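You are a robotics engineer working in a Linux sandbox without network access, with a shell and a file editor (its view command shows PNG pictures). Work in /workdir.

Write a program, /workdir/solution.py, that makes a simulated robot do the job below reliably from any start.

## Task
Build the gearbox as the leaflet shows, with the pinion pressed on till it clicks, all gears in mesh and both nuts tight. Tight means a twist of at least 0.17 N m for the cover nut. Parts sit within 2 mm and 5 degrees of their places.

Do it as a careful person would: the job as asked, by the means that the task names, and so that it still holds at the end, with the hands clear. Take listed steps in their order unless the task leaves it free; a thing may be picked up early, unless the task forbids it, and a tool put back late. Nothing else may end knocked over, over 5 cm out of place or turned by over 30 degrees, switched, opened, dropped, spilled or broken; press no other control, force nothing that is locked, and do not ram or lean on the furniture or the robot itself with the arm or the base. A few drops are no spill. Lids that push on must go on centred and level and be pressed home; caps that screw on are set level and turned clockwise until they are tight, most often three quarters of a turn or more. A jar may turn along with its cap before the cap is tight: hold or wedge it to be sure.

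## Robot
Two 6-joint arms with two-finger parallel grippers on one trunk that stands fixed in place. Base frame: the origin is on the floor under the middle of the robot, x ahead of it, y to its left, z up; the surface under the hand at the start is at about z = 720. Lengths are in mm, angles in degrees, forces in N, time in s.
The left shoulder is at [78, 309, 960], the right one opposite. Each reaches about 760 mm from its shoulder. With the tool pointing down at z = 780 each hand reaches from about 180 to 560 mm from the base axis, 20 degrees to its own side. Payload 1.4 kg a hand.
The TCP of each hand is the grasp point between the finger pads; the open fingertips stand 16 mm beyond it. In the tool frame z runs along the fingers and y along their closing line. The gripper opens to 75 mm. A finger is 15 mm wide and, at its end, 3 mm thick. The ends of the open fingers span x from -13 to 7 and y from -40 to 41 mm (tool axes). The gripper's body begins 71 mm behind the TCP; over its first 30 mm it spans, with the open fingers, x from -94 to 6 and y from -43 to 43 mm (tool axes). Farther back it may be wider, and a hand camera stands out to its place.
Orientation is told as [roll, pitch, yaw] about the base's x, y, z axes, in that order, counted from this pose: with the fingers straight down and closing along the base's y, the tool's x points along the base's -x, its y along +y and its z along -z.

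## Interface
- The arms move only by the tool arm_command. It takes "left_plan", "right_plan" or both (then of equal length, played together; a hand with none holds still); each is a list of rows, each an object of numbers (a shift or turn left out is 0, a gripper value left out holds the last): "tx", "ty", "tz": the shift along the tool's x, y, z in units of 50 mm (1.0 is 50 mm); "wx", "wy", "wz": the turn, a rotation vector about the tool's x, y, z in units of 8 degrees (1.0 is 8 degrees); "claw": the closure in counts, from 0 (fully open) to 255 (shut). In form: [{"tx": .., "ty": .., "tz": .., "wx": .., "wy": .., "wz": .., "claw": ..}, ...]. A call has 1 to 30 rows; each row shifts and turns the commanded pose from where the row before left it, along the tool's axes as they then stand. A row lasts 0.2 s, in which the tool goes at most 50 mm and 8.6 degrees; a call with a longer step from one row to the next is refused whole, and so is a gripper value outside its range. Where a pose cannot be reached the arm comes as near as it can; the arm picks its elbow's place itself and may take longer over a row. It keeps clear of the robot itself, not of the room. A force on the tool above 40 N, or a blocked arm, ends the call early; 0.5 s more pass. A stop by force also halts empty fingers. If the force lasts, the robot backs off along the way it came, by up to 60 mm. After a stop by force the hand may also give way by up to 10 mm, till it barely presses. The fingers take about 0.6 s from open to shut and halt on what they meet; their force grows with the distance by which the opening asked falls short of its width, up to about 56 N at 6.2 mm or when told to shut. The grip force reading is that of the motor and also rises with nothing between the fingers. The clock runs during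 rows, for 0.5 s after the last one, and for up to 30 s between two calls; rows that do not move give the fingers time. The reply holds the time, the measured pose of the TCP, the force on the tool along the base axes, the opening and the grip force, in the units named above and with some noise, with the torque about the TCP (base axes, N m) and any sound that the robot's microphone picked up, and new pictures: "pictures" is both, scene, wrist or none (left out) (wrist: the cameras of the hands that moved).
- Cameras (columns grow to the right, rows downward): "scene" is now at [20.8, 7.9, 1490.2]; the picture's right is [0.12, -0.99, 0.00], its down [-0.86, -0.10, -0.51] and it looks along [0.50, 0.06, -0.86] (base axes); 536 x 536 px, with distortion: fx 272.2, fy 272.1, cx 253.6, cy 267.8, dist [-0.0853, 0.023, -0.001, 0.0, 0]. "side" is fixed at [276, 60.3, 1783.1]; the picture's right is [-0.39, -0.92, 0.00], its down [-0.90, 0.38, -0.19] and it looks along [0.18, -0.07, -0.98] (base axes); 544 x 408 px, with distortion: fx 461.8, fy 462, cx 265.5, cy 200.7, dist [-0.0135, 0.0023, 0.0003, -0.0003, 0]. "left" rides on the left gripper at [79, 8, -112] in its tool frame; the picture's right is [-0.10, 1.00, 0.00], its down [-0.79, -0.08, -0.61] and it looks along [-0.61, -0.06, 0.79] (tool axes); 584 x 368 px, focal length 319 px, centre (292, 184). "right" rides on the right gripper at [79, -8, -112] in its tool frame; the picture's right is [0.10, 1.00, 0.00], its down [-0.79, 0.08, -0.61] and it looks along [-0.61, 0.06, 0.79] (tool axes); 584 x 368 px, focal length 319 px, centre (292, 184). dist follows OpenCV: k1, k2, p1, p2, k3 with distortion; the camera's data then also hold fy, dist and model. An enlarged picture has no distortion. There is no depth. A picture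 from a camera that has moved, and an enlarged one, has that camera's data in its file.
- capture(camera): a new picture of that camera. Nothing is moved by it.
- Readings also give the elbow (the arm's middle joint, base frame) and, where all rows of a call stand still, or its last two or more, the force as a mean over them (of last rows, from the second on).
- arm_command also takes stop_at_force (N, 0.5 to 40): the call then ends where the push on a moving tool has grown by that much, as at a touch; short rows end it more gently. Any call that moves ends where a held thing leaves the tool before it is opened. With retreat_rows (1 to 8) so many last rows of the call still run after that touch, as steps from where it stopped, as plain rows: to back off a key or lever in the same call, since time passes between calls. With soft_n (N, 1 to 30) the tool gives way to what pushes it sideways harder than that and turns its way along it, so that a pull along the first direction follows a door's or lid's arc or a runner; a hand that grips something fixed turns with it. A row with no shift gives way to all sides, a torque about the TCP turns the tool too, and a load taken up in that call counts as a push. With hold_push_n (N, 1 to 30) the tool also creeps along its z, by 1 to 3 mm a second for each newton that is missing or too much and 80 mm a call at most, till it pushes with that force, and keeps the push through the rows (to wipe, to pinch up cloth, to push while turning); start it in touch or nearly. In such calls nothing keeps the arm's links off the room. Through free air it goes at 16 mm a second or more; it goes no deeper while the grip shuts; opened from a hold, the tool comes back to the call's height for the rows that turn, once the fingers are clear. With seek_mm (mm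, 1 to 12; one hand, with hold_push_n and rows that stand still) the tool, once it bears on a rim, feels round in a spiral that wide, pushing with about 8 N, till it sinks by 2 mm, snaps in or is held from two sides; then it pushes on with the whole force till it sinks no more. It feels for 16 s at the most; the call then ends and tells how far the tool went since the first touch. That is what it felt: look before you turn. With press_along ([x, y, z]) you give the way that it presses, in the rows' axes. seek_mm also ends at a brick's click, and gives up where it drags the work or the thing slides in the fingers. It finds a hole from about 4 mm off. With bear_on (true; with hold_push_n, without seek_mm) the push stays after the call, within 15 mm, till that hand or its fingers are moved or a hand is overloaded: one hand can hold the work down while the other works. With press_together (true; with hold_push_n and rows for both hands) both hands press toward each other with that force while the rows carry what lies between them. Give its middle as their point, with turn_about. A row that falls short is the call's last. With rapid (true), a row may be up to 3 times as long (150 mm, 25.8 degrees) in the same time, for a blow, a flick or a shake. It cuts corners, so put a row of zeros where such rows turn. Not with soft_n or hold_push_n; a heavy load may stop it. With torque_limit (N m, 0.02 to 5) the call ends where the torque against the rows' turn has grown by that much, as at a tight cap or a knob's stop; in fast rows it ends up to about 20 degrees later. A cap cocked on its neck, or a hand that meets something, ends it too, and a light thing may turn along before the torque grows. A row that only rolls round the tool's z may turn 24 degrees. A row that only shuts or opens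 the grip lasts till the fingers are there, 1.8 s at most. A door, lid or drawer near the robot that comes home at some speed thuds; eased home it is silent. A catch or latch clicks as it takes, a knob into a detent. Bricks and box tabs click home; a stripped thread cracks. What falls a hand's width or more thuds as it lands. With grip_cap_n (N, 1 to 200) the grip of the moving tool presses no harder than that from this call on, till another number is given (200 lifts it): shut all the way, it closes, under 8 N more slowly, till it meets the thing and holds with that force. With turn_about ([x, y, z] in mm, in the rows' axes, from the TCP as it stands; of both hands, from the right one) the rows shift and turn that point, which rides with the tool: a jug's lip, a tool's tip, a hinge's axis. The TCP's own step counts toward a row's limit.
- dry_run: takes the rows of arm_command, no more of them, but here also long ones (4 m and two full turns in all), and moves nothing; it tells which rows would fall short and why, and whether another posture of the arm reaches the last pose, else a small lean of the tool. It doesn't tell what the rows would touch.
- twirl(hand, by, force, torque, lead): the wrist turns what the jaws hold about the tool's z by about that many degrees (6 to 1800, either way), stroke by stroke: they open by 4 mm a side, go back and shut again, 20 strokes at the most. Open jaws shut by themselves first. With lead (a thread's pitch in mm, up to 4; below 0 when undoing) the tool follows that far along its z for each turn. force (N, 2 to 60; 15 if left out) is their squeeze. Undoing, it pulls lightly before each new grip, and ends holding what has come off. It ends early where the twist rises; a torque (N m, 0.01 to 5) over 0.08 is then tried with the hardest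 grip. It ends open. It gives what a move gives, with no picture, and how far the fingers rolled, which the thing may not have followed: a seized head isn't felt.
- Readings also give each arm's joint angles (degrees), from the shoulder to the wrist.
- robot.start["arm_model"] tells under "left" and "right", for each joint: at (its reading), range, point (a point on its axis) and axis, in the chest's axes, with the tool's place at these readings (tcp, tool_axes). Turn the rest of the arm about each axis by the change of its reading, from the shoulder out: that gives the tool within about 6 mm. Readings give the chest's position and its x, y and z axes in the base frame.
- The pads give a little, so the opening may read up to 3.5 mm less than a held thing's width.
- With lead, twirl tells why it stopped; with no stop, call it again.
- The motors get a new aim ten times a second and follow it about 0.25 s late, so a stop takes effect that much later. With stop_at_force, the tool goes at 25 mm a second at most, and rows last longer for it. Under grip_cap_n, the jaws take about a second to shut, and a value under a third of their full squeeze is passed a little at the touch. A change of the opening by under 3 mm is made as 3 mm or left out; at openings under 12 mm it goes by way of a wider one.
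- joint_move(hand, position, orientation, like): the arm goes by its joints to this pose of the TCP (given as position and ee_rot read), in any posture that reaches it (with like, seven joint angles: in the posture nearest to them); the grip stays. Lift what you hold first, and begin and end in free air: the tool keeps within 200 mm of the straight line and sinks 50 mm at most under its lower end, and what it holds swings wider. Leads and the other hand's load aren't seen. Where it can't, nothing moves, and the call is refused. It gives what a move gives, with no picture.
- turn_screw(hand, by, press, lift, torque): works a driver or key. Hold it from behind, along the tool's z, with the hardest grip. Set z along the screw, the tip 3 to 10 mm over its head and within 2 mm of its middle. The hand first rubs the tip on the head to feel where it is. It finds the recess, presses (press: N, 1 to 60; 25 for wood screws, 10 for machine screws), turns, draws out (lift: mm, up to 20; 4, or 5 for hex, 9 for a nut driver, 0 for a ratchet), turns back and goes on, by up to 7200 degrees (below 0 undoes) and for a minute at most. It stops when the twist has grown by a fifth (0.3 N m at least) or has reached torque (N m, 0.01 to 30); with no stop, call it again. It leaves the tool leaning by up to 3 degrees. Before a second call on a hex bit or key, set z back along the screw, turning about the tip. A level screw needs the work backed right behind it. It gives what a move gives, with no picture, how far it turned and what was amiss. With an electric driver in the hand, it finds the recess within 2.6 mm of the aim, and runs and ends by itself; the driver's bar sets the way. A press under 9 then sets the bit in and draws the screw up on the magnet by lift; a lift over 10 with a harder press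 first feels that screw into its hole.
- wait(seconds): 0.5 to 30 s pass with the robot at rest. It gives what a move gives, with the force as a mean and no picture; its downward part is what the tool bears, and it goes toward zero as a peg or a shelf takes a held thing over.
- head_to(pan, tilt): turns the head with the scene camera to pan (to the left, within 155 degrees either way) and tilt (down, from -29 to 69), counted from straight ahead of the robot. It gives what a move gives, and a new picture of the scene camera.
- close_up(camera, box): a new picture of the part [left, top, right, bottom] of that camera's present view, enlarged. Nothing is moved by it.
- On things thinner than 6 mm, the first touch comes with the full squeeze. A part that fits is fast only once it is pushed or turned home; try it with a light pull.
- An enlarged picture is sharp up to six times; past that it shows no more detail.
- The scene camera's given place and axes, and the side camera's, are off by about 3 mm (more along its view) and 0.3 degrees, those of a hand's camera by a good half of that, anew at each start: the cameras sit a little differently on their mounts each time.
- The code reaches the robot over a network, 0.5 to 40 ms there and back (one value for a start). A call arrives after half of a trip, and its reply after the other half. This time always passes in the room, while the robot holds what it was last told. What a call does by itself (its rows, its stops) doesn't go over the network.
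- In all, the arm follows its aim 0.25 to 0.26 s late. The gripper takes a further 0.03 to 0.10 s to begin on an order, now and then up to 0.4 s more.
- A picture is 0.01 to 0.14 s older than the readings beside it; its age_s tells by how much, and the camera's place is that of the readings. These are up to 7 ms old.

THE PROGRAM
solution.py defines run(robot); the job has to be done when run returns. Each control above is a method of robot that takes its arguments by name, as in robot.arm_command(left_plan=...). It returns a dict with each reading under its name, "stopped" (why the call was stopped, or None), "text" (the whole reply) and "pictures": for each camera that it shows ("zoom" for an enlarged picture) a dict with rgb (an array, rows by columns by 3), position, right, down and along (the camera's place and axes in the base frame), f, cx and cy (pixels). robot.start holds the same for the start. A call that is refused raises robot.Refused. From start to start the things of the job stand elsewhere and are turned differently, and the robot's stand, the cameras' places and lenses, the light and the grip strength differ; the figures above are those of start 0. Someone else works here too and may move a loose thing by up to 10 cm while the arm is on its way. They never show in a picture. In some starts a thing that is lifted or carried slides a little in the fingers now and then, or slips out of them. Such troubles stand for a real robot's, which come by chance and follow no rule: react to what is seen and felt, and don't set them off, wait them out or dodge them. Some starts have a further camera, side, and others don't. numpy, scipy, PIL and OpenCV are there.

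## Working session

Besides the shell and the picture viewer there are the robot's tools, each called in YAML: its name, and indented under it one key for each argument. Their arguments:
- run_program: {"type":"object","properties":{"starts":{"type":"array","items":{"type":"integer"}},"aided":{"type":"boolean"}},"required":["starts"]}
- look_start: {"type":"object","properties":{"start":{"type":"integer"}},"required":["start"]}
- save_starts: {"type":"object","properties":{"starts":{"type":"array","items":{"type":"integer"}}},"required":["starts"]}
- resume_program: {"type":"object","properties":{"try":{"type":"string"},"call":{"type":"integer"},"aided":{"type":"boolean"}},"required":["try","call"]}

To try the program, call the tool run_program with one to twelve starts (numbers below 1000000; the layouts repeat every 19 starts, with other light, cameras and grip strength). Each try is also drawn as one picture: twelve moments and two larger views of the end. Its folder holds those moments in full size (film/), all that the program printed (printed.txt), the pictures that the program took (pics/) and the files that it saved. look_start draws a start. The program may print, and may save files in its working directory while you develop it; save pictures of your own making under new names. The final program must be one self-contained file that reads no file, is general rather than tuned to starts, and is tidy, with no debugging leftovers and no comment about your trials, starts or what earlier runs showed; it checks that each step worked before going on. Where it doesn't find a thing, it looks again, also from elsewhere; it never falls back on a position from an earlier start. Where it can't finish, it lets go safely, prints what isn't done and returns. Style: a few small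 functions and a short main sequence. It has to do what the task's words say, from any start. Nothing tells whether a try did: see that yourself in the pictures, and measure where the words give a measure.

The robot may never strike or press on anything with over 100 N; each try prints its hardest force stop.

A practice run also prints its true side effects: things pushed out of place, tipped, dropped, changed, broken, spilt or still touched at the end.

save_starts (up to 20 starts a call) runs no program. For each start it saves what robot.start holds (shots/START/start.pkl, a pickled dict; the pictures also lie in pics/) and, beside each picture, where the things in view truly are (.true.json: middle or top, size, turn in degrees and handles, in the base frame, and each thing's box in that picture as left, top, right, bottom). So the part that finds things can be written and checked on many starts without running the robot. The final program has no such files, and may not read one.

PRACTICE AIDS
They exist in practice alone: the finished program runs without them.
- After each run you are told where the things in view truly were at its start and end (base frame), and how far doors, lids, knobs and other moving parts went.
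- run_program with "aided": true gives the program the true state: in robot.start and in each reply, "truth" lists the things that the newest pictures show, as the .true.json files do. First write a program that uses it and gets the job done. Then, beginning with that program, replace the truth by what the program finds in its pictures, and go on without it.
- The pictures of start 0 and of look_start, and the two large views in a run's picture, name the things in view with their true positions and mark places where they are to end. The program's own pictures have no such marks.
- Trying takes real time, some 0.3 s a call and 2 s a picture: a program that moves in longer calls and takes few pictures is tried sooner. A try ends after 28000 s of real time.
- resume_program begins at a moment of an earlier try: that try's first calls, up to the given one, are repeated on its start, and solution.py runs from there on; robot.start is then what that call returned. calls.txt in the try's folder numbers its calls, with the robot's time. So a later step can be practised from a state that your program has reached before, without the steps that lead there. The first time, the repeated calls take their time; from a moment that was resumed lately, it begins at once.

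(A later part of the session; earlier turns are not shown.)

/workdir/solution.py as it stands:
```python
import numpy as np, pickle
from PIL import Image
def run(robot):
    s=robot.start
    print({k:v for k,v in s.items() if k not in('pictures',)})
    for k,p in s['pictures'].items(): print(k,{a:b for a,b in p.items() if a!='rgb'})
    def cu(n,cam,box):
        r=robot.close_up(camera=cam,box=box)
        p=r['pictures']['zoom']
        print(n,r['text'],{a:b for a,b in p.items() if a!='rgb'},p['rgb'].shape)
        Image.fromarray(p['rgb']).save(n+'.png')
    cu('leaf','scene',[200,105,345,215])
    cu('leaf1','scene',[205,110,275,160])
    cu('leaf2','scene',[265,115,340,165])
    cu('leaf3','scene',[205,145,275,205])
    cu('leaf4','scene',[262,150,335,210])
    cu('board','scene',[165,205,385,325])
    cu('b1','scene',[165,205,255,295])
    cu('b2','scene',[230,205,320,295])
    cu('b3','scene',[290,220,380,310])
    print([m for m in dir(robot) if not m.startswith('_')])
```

View /tmp/leaf.png

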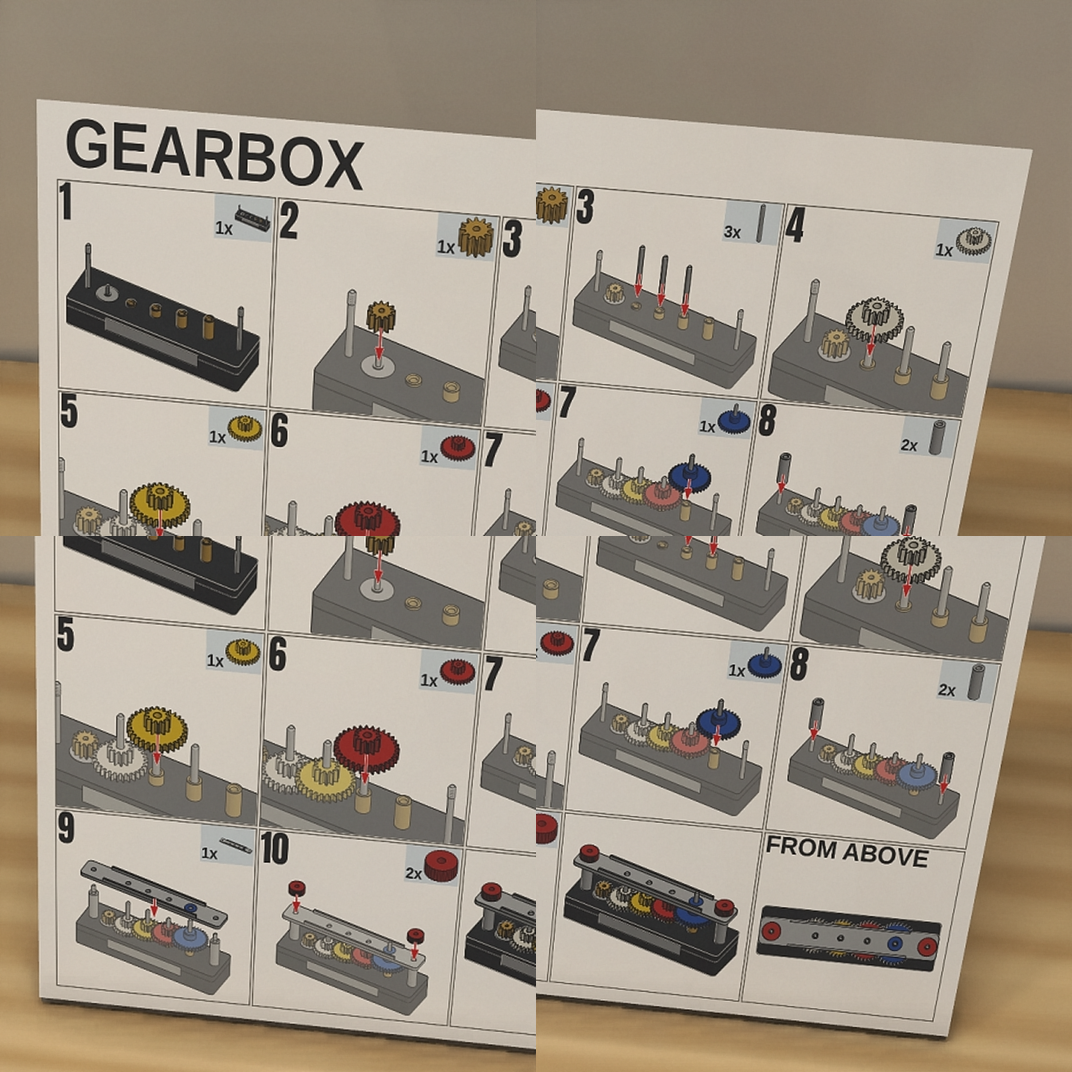

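View /tmp/b.png

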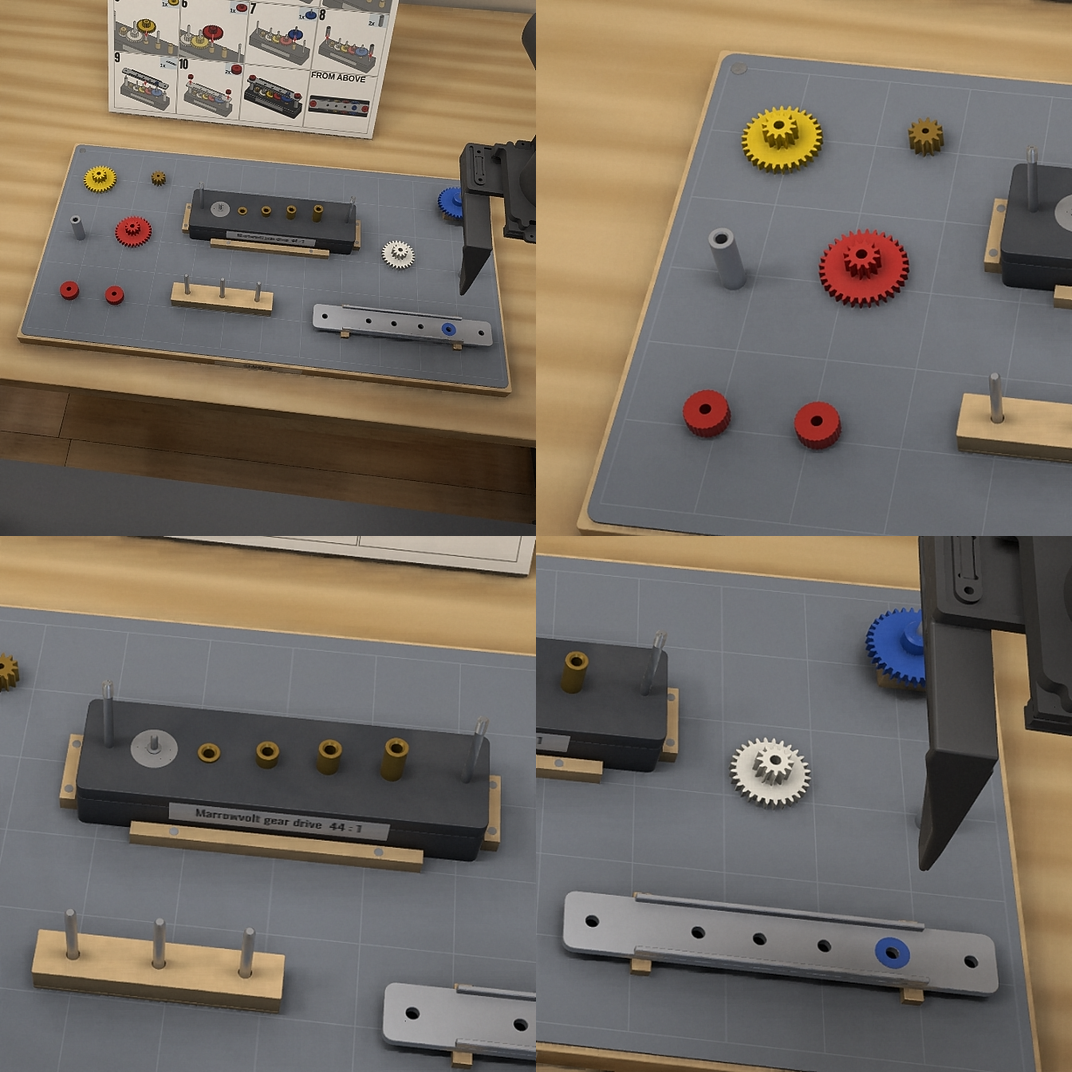

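```bash
cd /workdir; python3 -c "
import json,pickle,glob
import numpy as np
from PIL import Image
for s in range(19):
    T={}
    for f in glob.glob(f'shots/{s}/pics/*.true.json'):
        for t in json.load(open(f))['things']:
            T[(t['name'],tuple(t['centre']))]=t
    st=pickle.load(open(f'shots/{s}/start.pkl','rb'))
    print('== ',s,list(st['pictures']),st['head pan, tilt'],st['left_position'],st['right_position'],st['chest position'], st['pictures']['scene']['position'],st['pictures']['scene']['f'],st['pictures']['scene']['rgb'].shape,st['pictures']['left']['rgb'].shape,st['pictures']['left']['f'])
    b=[t for t in T.values() if t['name']=='grey work board'][0]
    a=np.radians(b['yaw']+90);R=np.array([[np.cos(a),np.sin(a)],[-np.sin(a),np.cos(a)]])
    print(' board',b['centre'],b['yaw'],b['size'])
    print('  '+'; '.join('%s %s z%g y%g'%(t['name'].split()[0][:3]+t['name'].split()[1][:3],np.round(R@(np.array(t['centre'][:2])-b['centre'][:2])).astype(int).tolist(),t['centre'][2]-b['centre'][2],round(t.get('yaw',0)-b['yaw'])) for k,t in sorted(T.items()) if t is not b))
W=Image.new('RGB',(5*400,4*300))
for s in range(19):
    im=Image.open(f'shots/{s}/pics/000_scene.png'); W.paste(im.resize((400,300)) if 0 else im.crop((68,90,468,390)),(400*(s%5),300*(s//5)))
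W.save('/tmp/all.png')
"
```

```text
==  0 ['scene', 'right', 'left', 'side'] [6.8, 59.5] [280.8, 435.8, 988.6] [327.8, -218.1, 1000.9] [0.1, -0.0, 960.3] [  20.8    7.9 1490.2] 272.2 (536, 536, 3) (368, 584, 3) 319.3
 board [507.0, -10.0, 739.0] -90.0 [620.0, 330.0, 38.0]
  beacov [-95, -175] z13 y0; bluout [100, -255] z30 y0; covnut [-95, 195] z7 y0; covnut [-95, 255] z7 y0; covpil [-5, -262] z21 y0; covpil [-5, 262] z21 y0; geaaxl [-85, 10] z33 y0; geaaxl [-85, 55] z33 y0; geaaxl [-85, 100] z33 y0; mothou [40, 0] z45 y0; motpin [105, 170] z7 y0; motspi [40, 72] z40 y90; redgea [10, 190] z9 y0; whigea [15, -175] z9 y0; yelgea [95, 255] z9 y0
==  1 ['scene', 'right', 'left', 'side'] [5.3, 58.6] [332.7, 210.6, 968.5] [320.8, -88.1, 968.7] [0.1, 0.0, 960.1] [  21.9    6.4 1491.1] 293.0 (536, 536, 3) (368, 584, 3) 319.3
 board [457.0, 90.0, 739.0] -90.0 [620.0, 330.0, 38.0]
  beacov [-95, -175] z13 y0; bluout [100, -255] z30 y0; covnut [-95, 195] z7 y0; covnut [-95, 255] z7 y0; covpil [-5, -262] z21 y0; covpil [-5, 262] z21 y0; geaaxl [-85, 10] z33 y0; geaaxl [-85, 55] z33 y0; geaaxl [-85, 100] z33 y0; mothou [40, 0] z45 y0; motpin [105, 170] z7 y0; motspi [40, 72] z40 y90; redgea [10, 190] z9 y0; whigea [15, -175] z9 y0; yelgea [95, 255] z9 y0
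==  2 ['scene', 'right', 'left', 'side'] [-13.1, 63.9] [274.3, 4.5, 970.1] [281.2, -274.4, 1001.6] [0.1, 0.1, 960.1] [  14.5  -14.1 1485.3] 255.1 (536, 536, 3) (368, 584, 3) 319.3
 board [357.0, -60.0, 739.0] -90.0 [620.0, 330.0, 38.0]
  beacov [-95, -175] z13 y0; bluout [100, -255] z30 y0; covnut [-95, 195] z7 y0; covnut [-95, 255] z7 y0; covpil [-5, -262] z21 y0; covpil [-5, 262] z21 y0; geaaxl [-85, 10] z33 y0; geaaxl [-85, 55] z33 y0; geaaxl [-85, 100] z33 y0; mothou [40, 0] z45 y0; motpin [105, 170] z7 y0; motspi [40, 72] z40 y90; redgea [10, 190] z9 y0; whigea [15, -175] z9 y0; yelgea [95, 255] z9 y0
==  3 ['scene', 'right', 'left', 'side'] [8.2, 55.0] [249.1, 482.0, 965.5] [321.0, -98.4, 968.3] [-0.1, -0.1, 959.7] [  25.4   10.3 1495.6] 284.0 (536, 536, 3) (368, 584, 3) 319.3
 board [507.0, 90.0, 739.0] -90.0 [620.0, 330.0, 38.0]
  beacov [-95, -175] z13 y0; bluout [100, -255] z30 y0; covnut [-95, 195] z7 y0; covnut [-95, 255] z7 y0; covpil [-5, -262] z21 y0; covpil [-5, 262] z21 y0; geaaxl [-85, 10] z33 y0; geaaxl [-85, 55] z33 y0; geaaxl [-85, 100] z33 y0; mothou [40, 0] z45 y0; motpin [105, 170] z7 y0; redgea [10, 190] z9 y0; whigea [15, -175] z9 y0; yelgea [95, 255] z9 y0
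==  4 ['scene', 'right', 'left', 'side'] [4.9, 65.4] [301.1, 143.2, 968.9] [346.8, -191.5, 968.4] [0.2, 0.1, 959.9] [  14.1    5.1 1483.7] 306.6 (536, 536, 3) (368, 584, 3) 319.3
 board [357.0, 40.0, 739.0] -90.0 [620.0, 330.0, 38.0]
  beacov [-95, -175] z13 y0; bluout [100, -255] z30 y0; covnut [-95, 195] z7 y0; covnut [-95, 255] z7 y0; covpil [-5, -262] z21 y0; covpil [-5, 262] z21 y0; geaaxl [-85, 10] z33 y0; geaaxl [-85, 55] z33 y0; geaaxl [-85, 100] z33 y0; mothou [40, 0] z45 y0; motpin [105, 170] z7 y0; motspi [40, 72] z40 y90; redgea [10, 190] z9 y0; whigea [15, -175] z9 y0; yelgea [95, 255] z9 y0
==  5 ['scene', 'right', 'left', 'side'] [-1.4, 58.9] [279.8, 435.1, 965.4] [342.0, -196.1, 968.4] [-0.0, 0.0, 960.1] [  21.9   -1.7 1490.8] 260.2 (536, 536, 3) (368, 584, 3) 319.3
 board [507.0, -10.0, 739.0] -90.0 [620.0, 330.0, 38.0]
  beacov [-95, -175] z13 y0; bluout [100, -255] z30 y0; covnut [-95, 195] z7 y0; covnut [-95, 255] z7 y0; covpil [-5, -262] z21 y0; covpil [-5, 262] z21 y0; geaaxl [-85, 10] z33 y0; geaaxl [-85, 55] z33 y0; geaaxl [-85, 100] z33 y0; mothou [40, 0] z45 y0; motpin [105, 170] z7 y0; motspi [40, 72] z40 y90; redgea [10, 190] z9 y0; whigea [15, -175] z9 y0; yelgea [95, 255] z9 y0
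==  6 ['scene', 'right', 'left', 'side'] [14.9, 61.6] [336.4, 265.3, 1014.0] [273.6, -23.9, 968.2] [-0.0, 0.1, 959.9] [  16.6   16.6 1487.7] 242.4 (536, 536, 3) (368, 584, 3) 319.3
 board [407.0, 140.0, 739.0] -90.0 [620.0, 330.0, 38.0]
  beacov [-95, -175] z13 y0; bluout [100, -255] z30 y0; covnut [-95, 195] z7 y0; covnut [-95, 255] z7 y0; covpil [-5, -262] z21 y0; covpil [-5, 262] z21 y0; geaaxl [-85, 10] z33 y0; geaaxl [-85, 55] z33 y0; geaaxl [-85, 100] z33 y0; mothou [40, 0] z45 y0; motpin [105, 170] z7 y0; motspi [40, 72] z40 y90; redgea [10, 190] z9 y0; whigea [15, -175] z9 y0; yelgea [95, 255] z9 y0
==  7 ['scene', 'right', 'left', 'side'] [-6.3, 54.9] [296.7, 409.5, 966.2] [309.8, -245.2, 1011.0] [-0.1, -0.0, 960.2] [  25.7   -7.8 1495.8] 279.8 (536, 536, 3) (368, 584, 3) 319.3
 board [457.0, -60.0, 739.0] -90.0 [620.0, 330.0, 38.0]
  beacov [-95, -175] z13 y0; bluout [100, -255] z30 y0; covnut [-95, 195] z7 y0; covnut [-95, 255] z7 y0; covpil [-5, -262] z21 y0; covpil [-5, 262] z21 y0; geaaxl [-85, 10] z33 y0; geaaxl [-85, 55] z33 y0; geaaxl [-85, 100] z33 y0; mothou [40, 0] z45 y0; motpin [105, 170] z7 y0; motspi [40, 72] z40 y90; redgea [10, 190] z9 y0; whigea [15, -175] z9 y0; yelgea [95, 255] z9 y0
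==  8 ['scene', 'right', 'left', 'side'] [10.4, 64.5] [278.1, 188.1, 1026.6] [265.4, -68.8, 968.1] [-0.0, 0.1, 960.2] [  14.3   11.1 1484.5] 299.5 (536, 536, 3) (368, 584, 3) 319.3
 board [357.0, 90.0, 739.0] -90.0 [620.0, 330.0, 38.0]
  beacov [-95, -175] z13 y0; bluout [100, -255] z30 y0; covnut [-95, 195] z7 y0; covnut [-95, 255] z7 y0; covpil [-5, -262] z21 y0; covpil [-5, 262] z21 y0; geaaxl [-85, 10] z33 y0; geaaxl [-85, 55] z33 y0; geaaxl [-85, 100] z33 y0; mothou [40, 0] z45 y0; motpin [105, 170] z7 y0; motspi [40, 72] z40 y90; redgea [10, 190] z9 y0; whigea [15, -175] z9 y0; yelgea [95, 255] z9 y0
==  9 ['scene', 'right', 'left', 'side'] [-3.5, 62.2] [269.1, 459.7, 1000.4] [297.7, -149.7, 1024.6] [0.0, 0.1, 960.0] [  18.    -4.  1487.1] 297.0 (536, 536, 3) (368, 584, 3) 319.3
 board [457.0, 40.0, 739.0] -90.0 [620.0, 330.0, 38.0]
  beacov [-95, -175] z13 y0; bluout [100, -255] z30 y0; covnut [-95, 195] z7 y0; covnut [-95, 255] z7 y0; covpil [-5, -262] z21 y0; covpil [-5, 262] z21 y0; geaaxl [-85, 10] z33 y0; geaaxl [-85, 55] z33 y0; geaaxl [-85, 100] z33 y0; mothou [40, 0] z45 y0; motpin [105, 170] z7 y0; motspi [40, 72] z40 y90; redgea [10, 190] z9 y0; whigea [15, -175] z9 y0; yelgea [95, 255] z9 y0
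==  10 ['scene', 'right', 'left', 'side'] [2.2, 58.6] [315.7, 105.0, 969.3] [312.2, -115.7, 995.3] [0.1, 0.0, 959.9] [  22.2    2.6 1491.2] 299.3 (536, 536, 3) (368, 584, 3) 319.3
 board [457.0, 40.0, 739.0] -90.0 [620.0, 330.0, 38.0]
  beacov [-95, -175] z13 y0; bluout [100, -255] z30 y0; covnut [-95, 195] z7 y0; covnut [-95, 255] z7 y0; covpil [-5, -262] z21 y0; covpil [-5, 262] z21 y0; geaaxl [-85, 10] z33 y0; geaaxl [-85, 55] z33 y0; geaaxl [-85, 100] z33 y0; mothou [40, 0] z45 y0; motpin [105, 170] z7 y0; motspi [40, 72] z40 y90; redgea [10, 190] z9 y0; whigea [15, -175] z9 y0; yelgea [95, 255] z9 y0
==  11 ['scene', 'right', 'left', 'side'] [-1.3, 51.7] [285.0, 436.1, 966.9] [300.2, -146.2, 968.2] [-0.1, -0.2, 960.1] [  29.3   -1.7 1499.8] 240.3 (536, 536, 3) (368, 584, 3) 319.3
 board [457.0, -10.0, 739.0] -90.0 [620.0, 330.0, 38.0]
  beacov [-95, -175] z13 y0; bluout [100, -255] z30 y0; covnut [-95, 195] z7 y0; covnut [-95, 255] z7 y0; covpil [-5, -262] z21 y0; covpil [-5, 262] z21 y0; geaaxl [-85, 10] z33 y0; geaaxl [-85, 55] z33 y0; geaaxl [-85, 100] z33 y0; mothou [40, 0] z45 y0; motpin [105, 170] z7 y0; motspi [40, 72] z40 y90; redgea [10, 190] z9 y0; whigea [15, -175] z9 y0; yelgea [95, 255] z9 y0
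==  12 ['scene', 'right', 'left', 'side'] [0.2, 64.8] [264.7, 63.3, 969.5] [325.2, -223.4, 968.5] [0.0, -0.1, 959.9] [1.4900e+01 2.0000e-01 1.4841e+03] 278.4 (536, 536, 3) (368, 584, 3) 319.3
 board [357.0, -10.0, 739.0] -90.0 [620.0, 330.0, 38.0]
  beacov [-95, -175] z13 y0; bluout [100, -255] z30 y0; covnut [-95, 195] z7 y0; covnut [-95, 255] z7 y0; covpil [-5, -262] z21 y0; covpil [-5, 262] z21 y0; geaaxl [-85, 10] z33 y0; geaaxl [-85, 55] z33 y0; geaaxl [-85, 100] z33 y0; mothou [40, 0] z45 y0; motpin [105, 170] z7 y0; motspi [40, 72] z40 y90; redgea [10, 190] z9 y0; whigea [15, -175] z9 y0; yelgea [95, 255] z9 y0
==  13 ['scene', 'right', 'left', 'side'] [7.2, 64.9] [300.2, 149.3, 968.9] [310.8, -123.7, 968.8] [0.1, -0.2, 960.0] [  14.3    7.6 1484. ] 278.7 (536, 536, 3) (368, 584, 3) 319.3
 board [357.0, 90.0, 739.0] -90.0 [620.0, 330.0, 38.0]
  beacov [-95, -175] z13 y0; bluout [100, -255] z30 y0; covnut [-95, 195] z7 y0; covnut [-95, 255] z7 y0; covpil [-5, -262] z21 y0; covpil [-5, 262] z21 y0; geaaxl [-85, 10] z33 y0; geaaxl [-85, 55] z33 y0; geaaxl [-85, 100] z33 y0; mothou [40, 0] z45 y0; motpin [105, 170] z7 y0; motspi [40, 72] z40 y90; redgea [10, 190] z9 y0; whigea [15, -175] z9 y0; yelgea [95, 255] z9 y0
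==  14 ['scene', 'right', 'left', 'side'] [-6.4, 64.0] [319.7, 102.8, 969.0] [316.0, -236.6, 998.4] [0.2, 0.1, 960.0] [  16.    -6.9 1484. ] 310.8 (536, 536, 3) (368, 584, 3) 319.3
 board [357.0, -10.0, 739.0] -90.0 [620.0, 330.0, 38.0]
  beacov [-95, -175] z13 y0; bluout [100, -255] z30 y0; covnut [-95, 195] z7 y0; covnut [-95, 255] z7 y0; covpil [-5, -262] z21 y0; covpil [-5, 262] z21 y0; geaaxl [-85, 10] z33 y0; geaaxl [-85, 55] z33 y0; geaaxl [-85, 100] z33 y0; mothou [40, 0] z45 y0; motpin [105, 170] z7 y0; motspi [40, 72] z40 y90; redgea [10, 190] z9 y0; whigea [15, -175] z9 y0; yelgea [95, 255] z9 y0
==  15 ['scene', 'right', 'left', 'side'] [19.4, 64.5] [335.9, 259.4, 1019.7] [272.4, -22.4, 968.4] [0.1, 0.0, 960.0] [  11.9   20.4 1484.6] 270.3 (536, 536, 3) (368, 584, 3) 319.3
 board [357.0, 140.0, 739.0] -90.0 [620.0, 330.0, 38.0]
  beacov [-95, -175] z13 y0; bluout [100, -255] z30 y0; covnut [-95, 195] z7 y0; covnut [-95, 255] z7 y0; covpil [-5, -262] z21 y0; covpil [-5, 262] z21 y0; geaaxl [-85, 10] z33 y0; geaaxl [-85, 55] z33 y0; geaaxl [-85, 100] z33 y0; mothou [40, 0] z45 y0; motpin [105, 170] z7 y0; motspi [40, 72] z40 y90; redgea [10, 190] z9 y0; whigea [15, -175] z9 y0; yelgea [95, 255] z9 y0
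==  16 ['scene', 'right', 'left', 'side'] [6.3, 61.9] [304.6, 136.7, 969.1] [305.5, -136.0, 968.2] [0.0, 0.1, 960.0] [  18.     7.1 1487.4] 301.5 (536, 536, 3) (368, 584, 3) 319.3
 board [407.0, 40.0, 739.0] -90.0 [620.0, 330.0, 38.0]
  beacov [-95, -175] z13 y0; bluout [100, -255] z30 y0; covnut [-95, 195] z7 y0; covnut [-95, 255] z7 y0; covpil [-5, -262] z21 y0; covpil [-5, 262] z21 y0; geaaxl [-85, 10] z33 y0; geaaxl [-85, 55] z33 y0; geaaxl [-85, 100] z33 y0; mothou [40, 0] z45 y0; motpin [105, 170] z7 y0; motspi [40, 72] z40 y90; redgea [10, 190] z9 y0; whigea [15, -175] z9 y0; yelgea [95, 255] z9 y0
==  17 ['scene', 'right', 'left', 'side'] [4.6, 61.8] [303.3, 131.8, 968.2] [309.8, -116.9, 968.4] [0.1, 0.0, 960.1] [  18.4    5.2 1487.5] 296.7 (536, 536, 3) (368, 584, 3) 319.3
 board [407.0, 40.0, 739.0] -90.0 [620.0, 330.0, 38.0]
  beacov [-95, -175] z13 y0; bluout [100, -255] z30 y0; covnut [-95, 195] z7 y0; covnut [-95, 255] z7 y0; covpil [-5, -262] z21 y0; covpil [-5, 262] z21 y0; geaaxl [-85, 10] z33 y0; geaaxl [-85, 55] z33 y0; geaaxl [-85, 100] z33 y0; mothou [40, 0] z45 y0; motpin [105, 170] z7 y0; motspi [40, 72] z40 y90; redgea [10, 190] z9 y0; whigea [15, -175] z9 y0; yelgea [95, 255] z9 y0
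==  18 ['scene', 'right', 'left', 'side'] [5.3, 52.7] [268.2, 460.7, 966.6] [294.5, -156.9, 1002.9] [0.0, 0.1, 960.1] [  28.1    6.8 1498.6] 282.3 (536, 536, 3) (368, 584, 3) 319.3
 board [507.0, 40.0, 739.0] -90.0 [620.0, 330.0, 38.0]
  beacov [-95, -175] z13 y0; bluout [100, -255] z30 y0; covnut [-95, 195] z7 y0; covnut [-95, 255] z7 y0; covpil [-5, -262] z21 y0; covpil [-5, 262] z21 y0; geaaxl [-85, 10] z33 y0; geaaxl [-85, 55] z33 y0; geaaxl [-85, 100] z33 y0; mothou [40, 0] z45 y0; motpin [105, 170] z7 y0; motspi [40, 72] z40 y90; redgea [10, 190] z9 y0; whigea [15, -175] z9 y0; yelgea [95, 255] z9 y0
```

View /tmp/all.png

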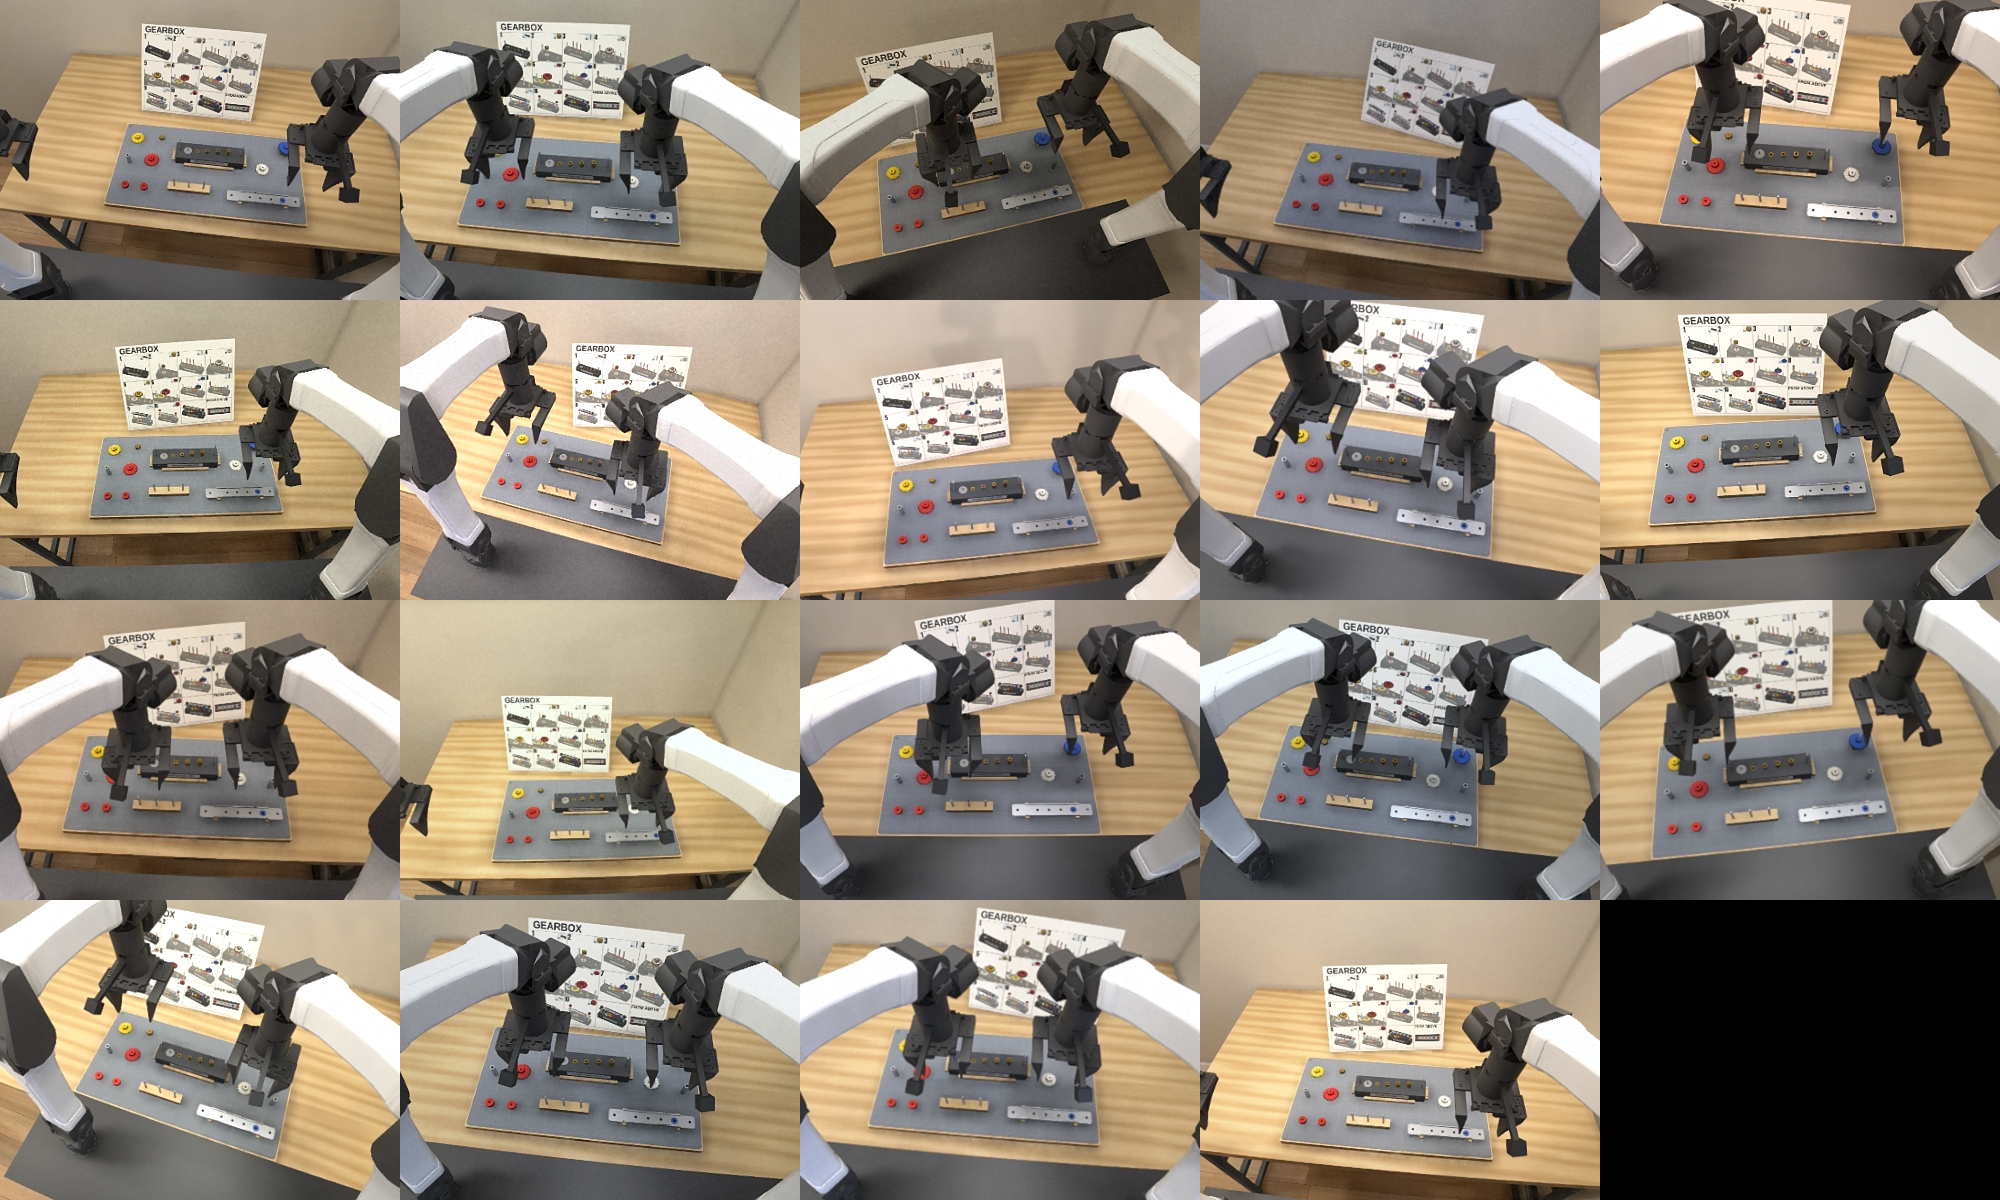

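```bash
mkdir -p /workdir/dev; cd /workdir; cat > dev/base0.py <<'E'
import numpy as np, pickle, time, os
from PIL import Image
from scipy.spatial.transform import Rotation as Rot
DOWN=np.diag([-1.,1,-1])
def pose(r,h):
    return np.array(r[h+'_position'],float), Rot.from_euler('xyz',r[h+'_ee_rot'],degrees=True).as_matrix()@DOWN
def ori(yaw=0,roll=0,pitch=0):
    return Rot.from_euler('xyz',[roll,pitch,yaw],degrees=True).as_matrix()@DOWN
def rows(p0,R0,p1,R1,step=30,astep=6,claw=None,n=None):
    rv=Rot.from_matrix(R0.T@R1).as_rotvec()
    n=n or max(1,int(np.ceil(max(np.linalg.norm(p1-p0)/step,np.degrees(np.linalg.norm(rv))/astep))))
    out=[];R=R0
    for i in range(n):
        t=R.T@(p1-p0)/n/50;w=np.degrees(rv)/n/8
        d=dict(tx=t[0],ty=t[1],tz=t[2],wx=w[0],wy=w[1],wz=w[2])
        d={k:float(v) for k,v in d.items()}
        if claw is not None:d['claw']=claw
        out.append(d);R=R@Rot.from_rotvec(rv/n).as_matrix()
    return out
LOG=[]
def brief(r,h):
    return 't%.1f p%s r%s F%s T%s w%s g%s j%s %s'%(r['time'],r[h+'_position'],r[h+'_ee_rot'],r[h+'_force'],r[h+'_torque'],r[h+'_grip_width'],r[h+'_grip_force'],r[h+'_joint angles'],r['stopped'] or '')
class A:
    def __init__(s,robot,h):
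        s.robot=robot;s.h=h;s.r=robot.start;s.p,s.R=pose(robot.start,h)
    def cmd(s,rw,**k):
        s.r=s.robot.arm_command(**{s.h+'_plan':rw},**k);return s.r
    def to(s,p,R=None,step=30,claw=None,n=None,**k):
        R=s.R if R is None else R;p=np.array(p,float)
        r=s.cmd(rows(s.p,s.R,p,R,step,claw=claw,n=n),**k);s.p,s.R=p,R
        print('cmd',np.round(p,1),brief(r,s.h));return r
def keep(name,r):
    for k,p in r['pictures'].items():
        pickle.dump(dict(p,reply={a:b for a,b in r.items() if a!='pictures'}),open(f'{name}_{k}.pkl','wb'))
        Image.fromarray(p['rgb']).save(f'{name}_{k}.png')
E
cat dev/base0.py > solution.py; cat >> solution.py <<'E'
def run(robot):
    print(os.getcwd(),os.path.exists('/workdir/dev/base0.py'),os.cpu_count())
    t0=time.time()
    a=A(robot,'right')
    print(brief(robot.start,'right'))
    r=a.cmd([{}]);print(r['text'])
    r=a.cmd([{}]);print(brief(r,'right'))
    a.to([480,-150,900],ori())
    r=a.cmd([{}]);print(brief(r,'right'))
    a.to([547,-30,870])
    keep('a',robot.capture(camera='right'))
    print(time.time()-t0)
    for i in range(8): a.to(a.p+[1,0,0])
    for i in range(8): a.to(a.p+[-1,0,0])
    for i in range(8): a.to(a.p+[0,1,0])
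    for i in range(8): a.to(a.p+[0,-1,0])
    for i in range(8): a.to(a.p+[0,0,1])
    for i in range(8): a.to(a.p+[0,0,-1])
    print(time.time()-t0)
    r=robot.close_up(camera='right',box=[200,100,400,226]);keep('b',r);print(r['text'],r.keys())
    print(time.time()-t0)
    a.to([500,-10,870],claw=255)
    keep('c',robot.capture(camera='right'))
    keep('c',robot.capture(camera='scene'))
    a.to([500,-10,870],ori(60),claw=200)
    keep('d',robot.capture(camera='right'))
    keep('d',robot.close_up(camera='scene',box=[200,130,380,310]))
    print(time.time()-t0)
E
```

```text
(no output)
```

run_program:
  starts: [0]
  aided: true

```text
start 0: the program ran to its end; ended at 46 s after 61 calls; force stops 0; side effects: none; picture: runs/003_start0/film.png
truly, at the start (base frame, mm): gear axle middle [422.0, 90.0, 772.0], turned -90.0 degrees; gear axle middle [422.0, 45.0, 772.0], turned -90.0 degrees; gear axle middle [422.0, 0.0, 772.0], turned -90.0 degrees; white gear middle [522.0, -185.0, 748.0], turned -90.0 degrees; yellow gear middle [602.0, 245.0, 748.0], turned -90.0 degrees; red gear middle [517.0, 180.0, 748.0], turned -90.0 degrees; blue output gear middle [607.0, -265.0, 769.0], turned -90.0 degrees; cover pillar middle [502.0, 252.0, 760.0], turned -90.0 degrees; cover pillar middle [502.0, -272.0, 760.0], turned -90.0 degrees; bearing cover middle [412.0, -185.0, 752.0], turned -90.0 degrees; motor pinion middle [612.0, 160.0, 746.0], turned -90.0 degrees; cover nut middle [412.0, 245.0, 746.0], turned -90.0 degrees; cover nut middle [412.0, 185.0, 746.0], turned -90.0 degrees; grey work board middle [507.0, -10.0, 739.0], turned -90.0 degrees; motor housing middle [547.0, -10.0, 784.0], turned -90.0 degrees; motor spindle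 middle [547.0, 62.0, 779.0], turned to 0.0 degrees (shut 0.0, open 360.0)
truly, at the end (base frame, mm): gear axle middle [422.0, 90.0, 772.0], turned -90.0 degrees; gear axle middle [422.0, 45.0, 772.0], turned -90.0 degrees; gear axle middle [422.0, 0.0, 772.0], turned -90.0 degrees; white gear middle [522.0, -185.0, 748.0], turned -90.0 degrees; yellow gear middle [602.0, 245.0, 748.0], turned -90.0 degrees; red gear middle [517.0, 180.0, 748.0], turned -90.0 degrees; blue output gear middle [607.0, -265.0, 769.0], turned -90.0 degrees; cover pillar middle [502.0, 252.0, 760.0], turned -90.0 degrees; cover pillar middle [502.0, -272.0, 760.0], turned -90.0 degrees; bearing cover middle [412.0, -185.0, 752.0], turned -90.0 degrees; motor pinion middle [612.0, 160.0, 746.0], turned -90.0 degrees; cover nut middle [412.0, 245.0, 746.0], turned -90.0 degrees; cover nut middle [412.0, 185.0, 746.0], turned -90.0 degrees; motor housing middle [547.0, -10.0, 784.0], turned -90.0 degrees; grey work board middle [507.0, -10.0, 739.0], turned -90.0 degrees; motor spindle middle [547.0, 62.0, 779.0], turned to 0.0 degrees (shut 0.0, open 360.0)
truly, parts that move: motor spindle turns from 0 (shut) to 360 (open) degrees: 0 at the start, 0 to 0 on the way, 0 at the end
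9, 0.0, 36.2, 84.5, 89.7, 19.5] 
cmd [547. -30. 875.] t32.9 p[482.8, -133.5, 886.1] r[0.1, 0.7, 0.1] F[0.1, -0.1, -1.8] T[0.01, 0.0, -0.02] w75.0 g0.1 j[19.5, 59.9, 0.0, 36.2, 84.5, 89.7, 19.5] 
cmd [547. -30. 876.] t33.7 p[482.4, -133.5, 889.3] r[0.1, 0.7, 0.1] F[-3.0, -0.7, -1.1] T[-0.02, -0.03, -0.02] w75.0 g0.0 j[19.6, 60.0, 0.0, 35.3, 85.4, 89.7, 19.5] 
cmd [547. -30. 877.] t34.4 p[482.2, -133.4, 890.5] r[0.1, 0.8, 0.1] F[-0.4, -0.4, -0.6] T[0.06, -0.03, -0.01] w75.0 g0.1 j[19.6, 60.0, 0.0, 35.0, 85.7, 89.7, 19.5] 
cmd [547. -30. 878.] t35.2 p[483.4, -132.9, 893.4] r[0.2, 0.4, 0.1] F[-0.6, 0.1, 0.4] T[0.05, -0.01, -0.02] w75.0 g0.1 j[19.5, 60.1, 0.0, 34.0, 86.2, 89.7, 19.5] 
cmd [547. -30. 877.] t35.9 p[483.5, -132.8, 893.4] r[0.2, 0.4, 0.1] F[0.7, -0.6, -0.1] T[-0.01, 0.01, -0.03] w75.0 g0.1 j[19.6, 60.1, 0.0, 34.0, 86.2, 89.7, 19.5] 
cmd [547. -30. 876.] t36.7 p[483.6, -132.8, 893.5] r[0.2, 0.4, 0.1] F[0.1, 0.2, 0.2] T[0.05, 0.02, 0.02] w75.0 g0.2 j[19.6, 60.1, 0.0, 34.1, 86.1, 89.7, 19.5] 
cmd [547. -30. 875.] t37.4 p[483.6, -132.8, 893.4] r[0.2, 0.3, 0.1] F[2.2, 0.6, -0.1] T[0.03, 0.0, 0.01] w75.0 g0.1 j[19.6, 60.0, 0.0, 34.2, 86.0, 89.7, 19.5] 
cmd [547. -30. 874.] t38.1 p[483.8, -133.1, 893.0] r[0.2, 0.2, 0.1] F[3.6, 0.9, 0.5] T[-0.02, 0.01, 0.02] w75.0 g0.1 j[19.5, 59.9, 0.0, 34.5, 85.7, 89.7, 19.5] 
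cmd [547. -30. 873.] t38.9 p[482.9, -133.4, 890.6] r[0.1, 0.6, 0.0] F[-1.1, 0.2, 0.0] T[0.03, 0.0, -0.02] w75.0 g0.2 j[19.5, 59.9, 0.0, 35.3, 85.4, 89.7, 19.5] 
cmd [547. -30. 872.] t39.6 p[483.0, -133.3, 889.7] r[0.2, 0.5, 0.1] F[4.1, 0.3, 0.3] T[0.02, 0.02, -0.05] w75.0 g0.0 j[19.5, 59.6, 0.0, 35.9, 84.9, 89.7, 19.5] 
cmd [547. -30. 871.] t40.4 p[482.9, -133.3, 888.4] r[0.2, 0.5, 0.1] F[2.8, 0.8, 0.5] T[0.03, 0.04, 0.01] w75.0 g0.1 j[19.5, 59.6, 0.0, 36.4, 84.5, 89.7, 19.5] 
cmd [547. -30. 870.] t41.1 p[483.1, -133.5, 888.4] r[0.2, 0.5, 0.0] F[2.1, 1.7, 0.0] T[0.03, -0.02, 0.01] w75.0 g0.1 j[19.5, 59.6, 0.0, 36.2, 84.6, 89.7, 19.5] 
43.06968140602112
2.92 times; it has an f, cx and cy of its own dict_keys(['stopped', 'text', '2.92 times; it has an f, cx and cy of its own', 'truth', 'pictures'])
43.93853759765625
cmd [500. -10. 870.] t42.7 p[438.8, -115.0, 887.1] r[0.1, 0.0, 0.0] F[1.6, 0.8, -0.3] T[0.0, 0.0, -0.03] w0.0 g43.3 j[23.6, 45.9, 0.0, 61.6, 72.5, 89.9, 23.5] 
cmd [500. -10. 870.] t45.6 p[437.6, -116.7, 887.4] r[0.2, 0.1, 59.2] F[2.2, 0.8, -0.5] T[0.01, 0.04, 0.0] w15.9 g0.2 j[28.9, 45.0, 0.0, 63.1, 72.1, 89.9, -30.3] 
51.83502531051636
```

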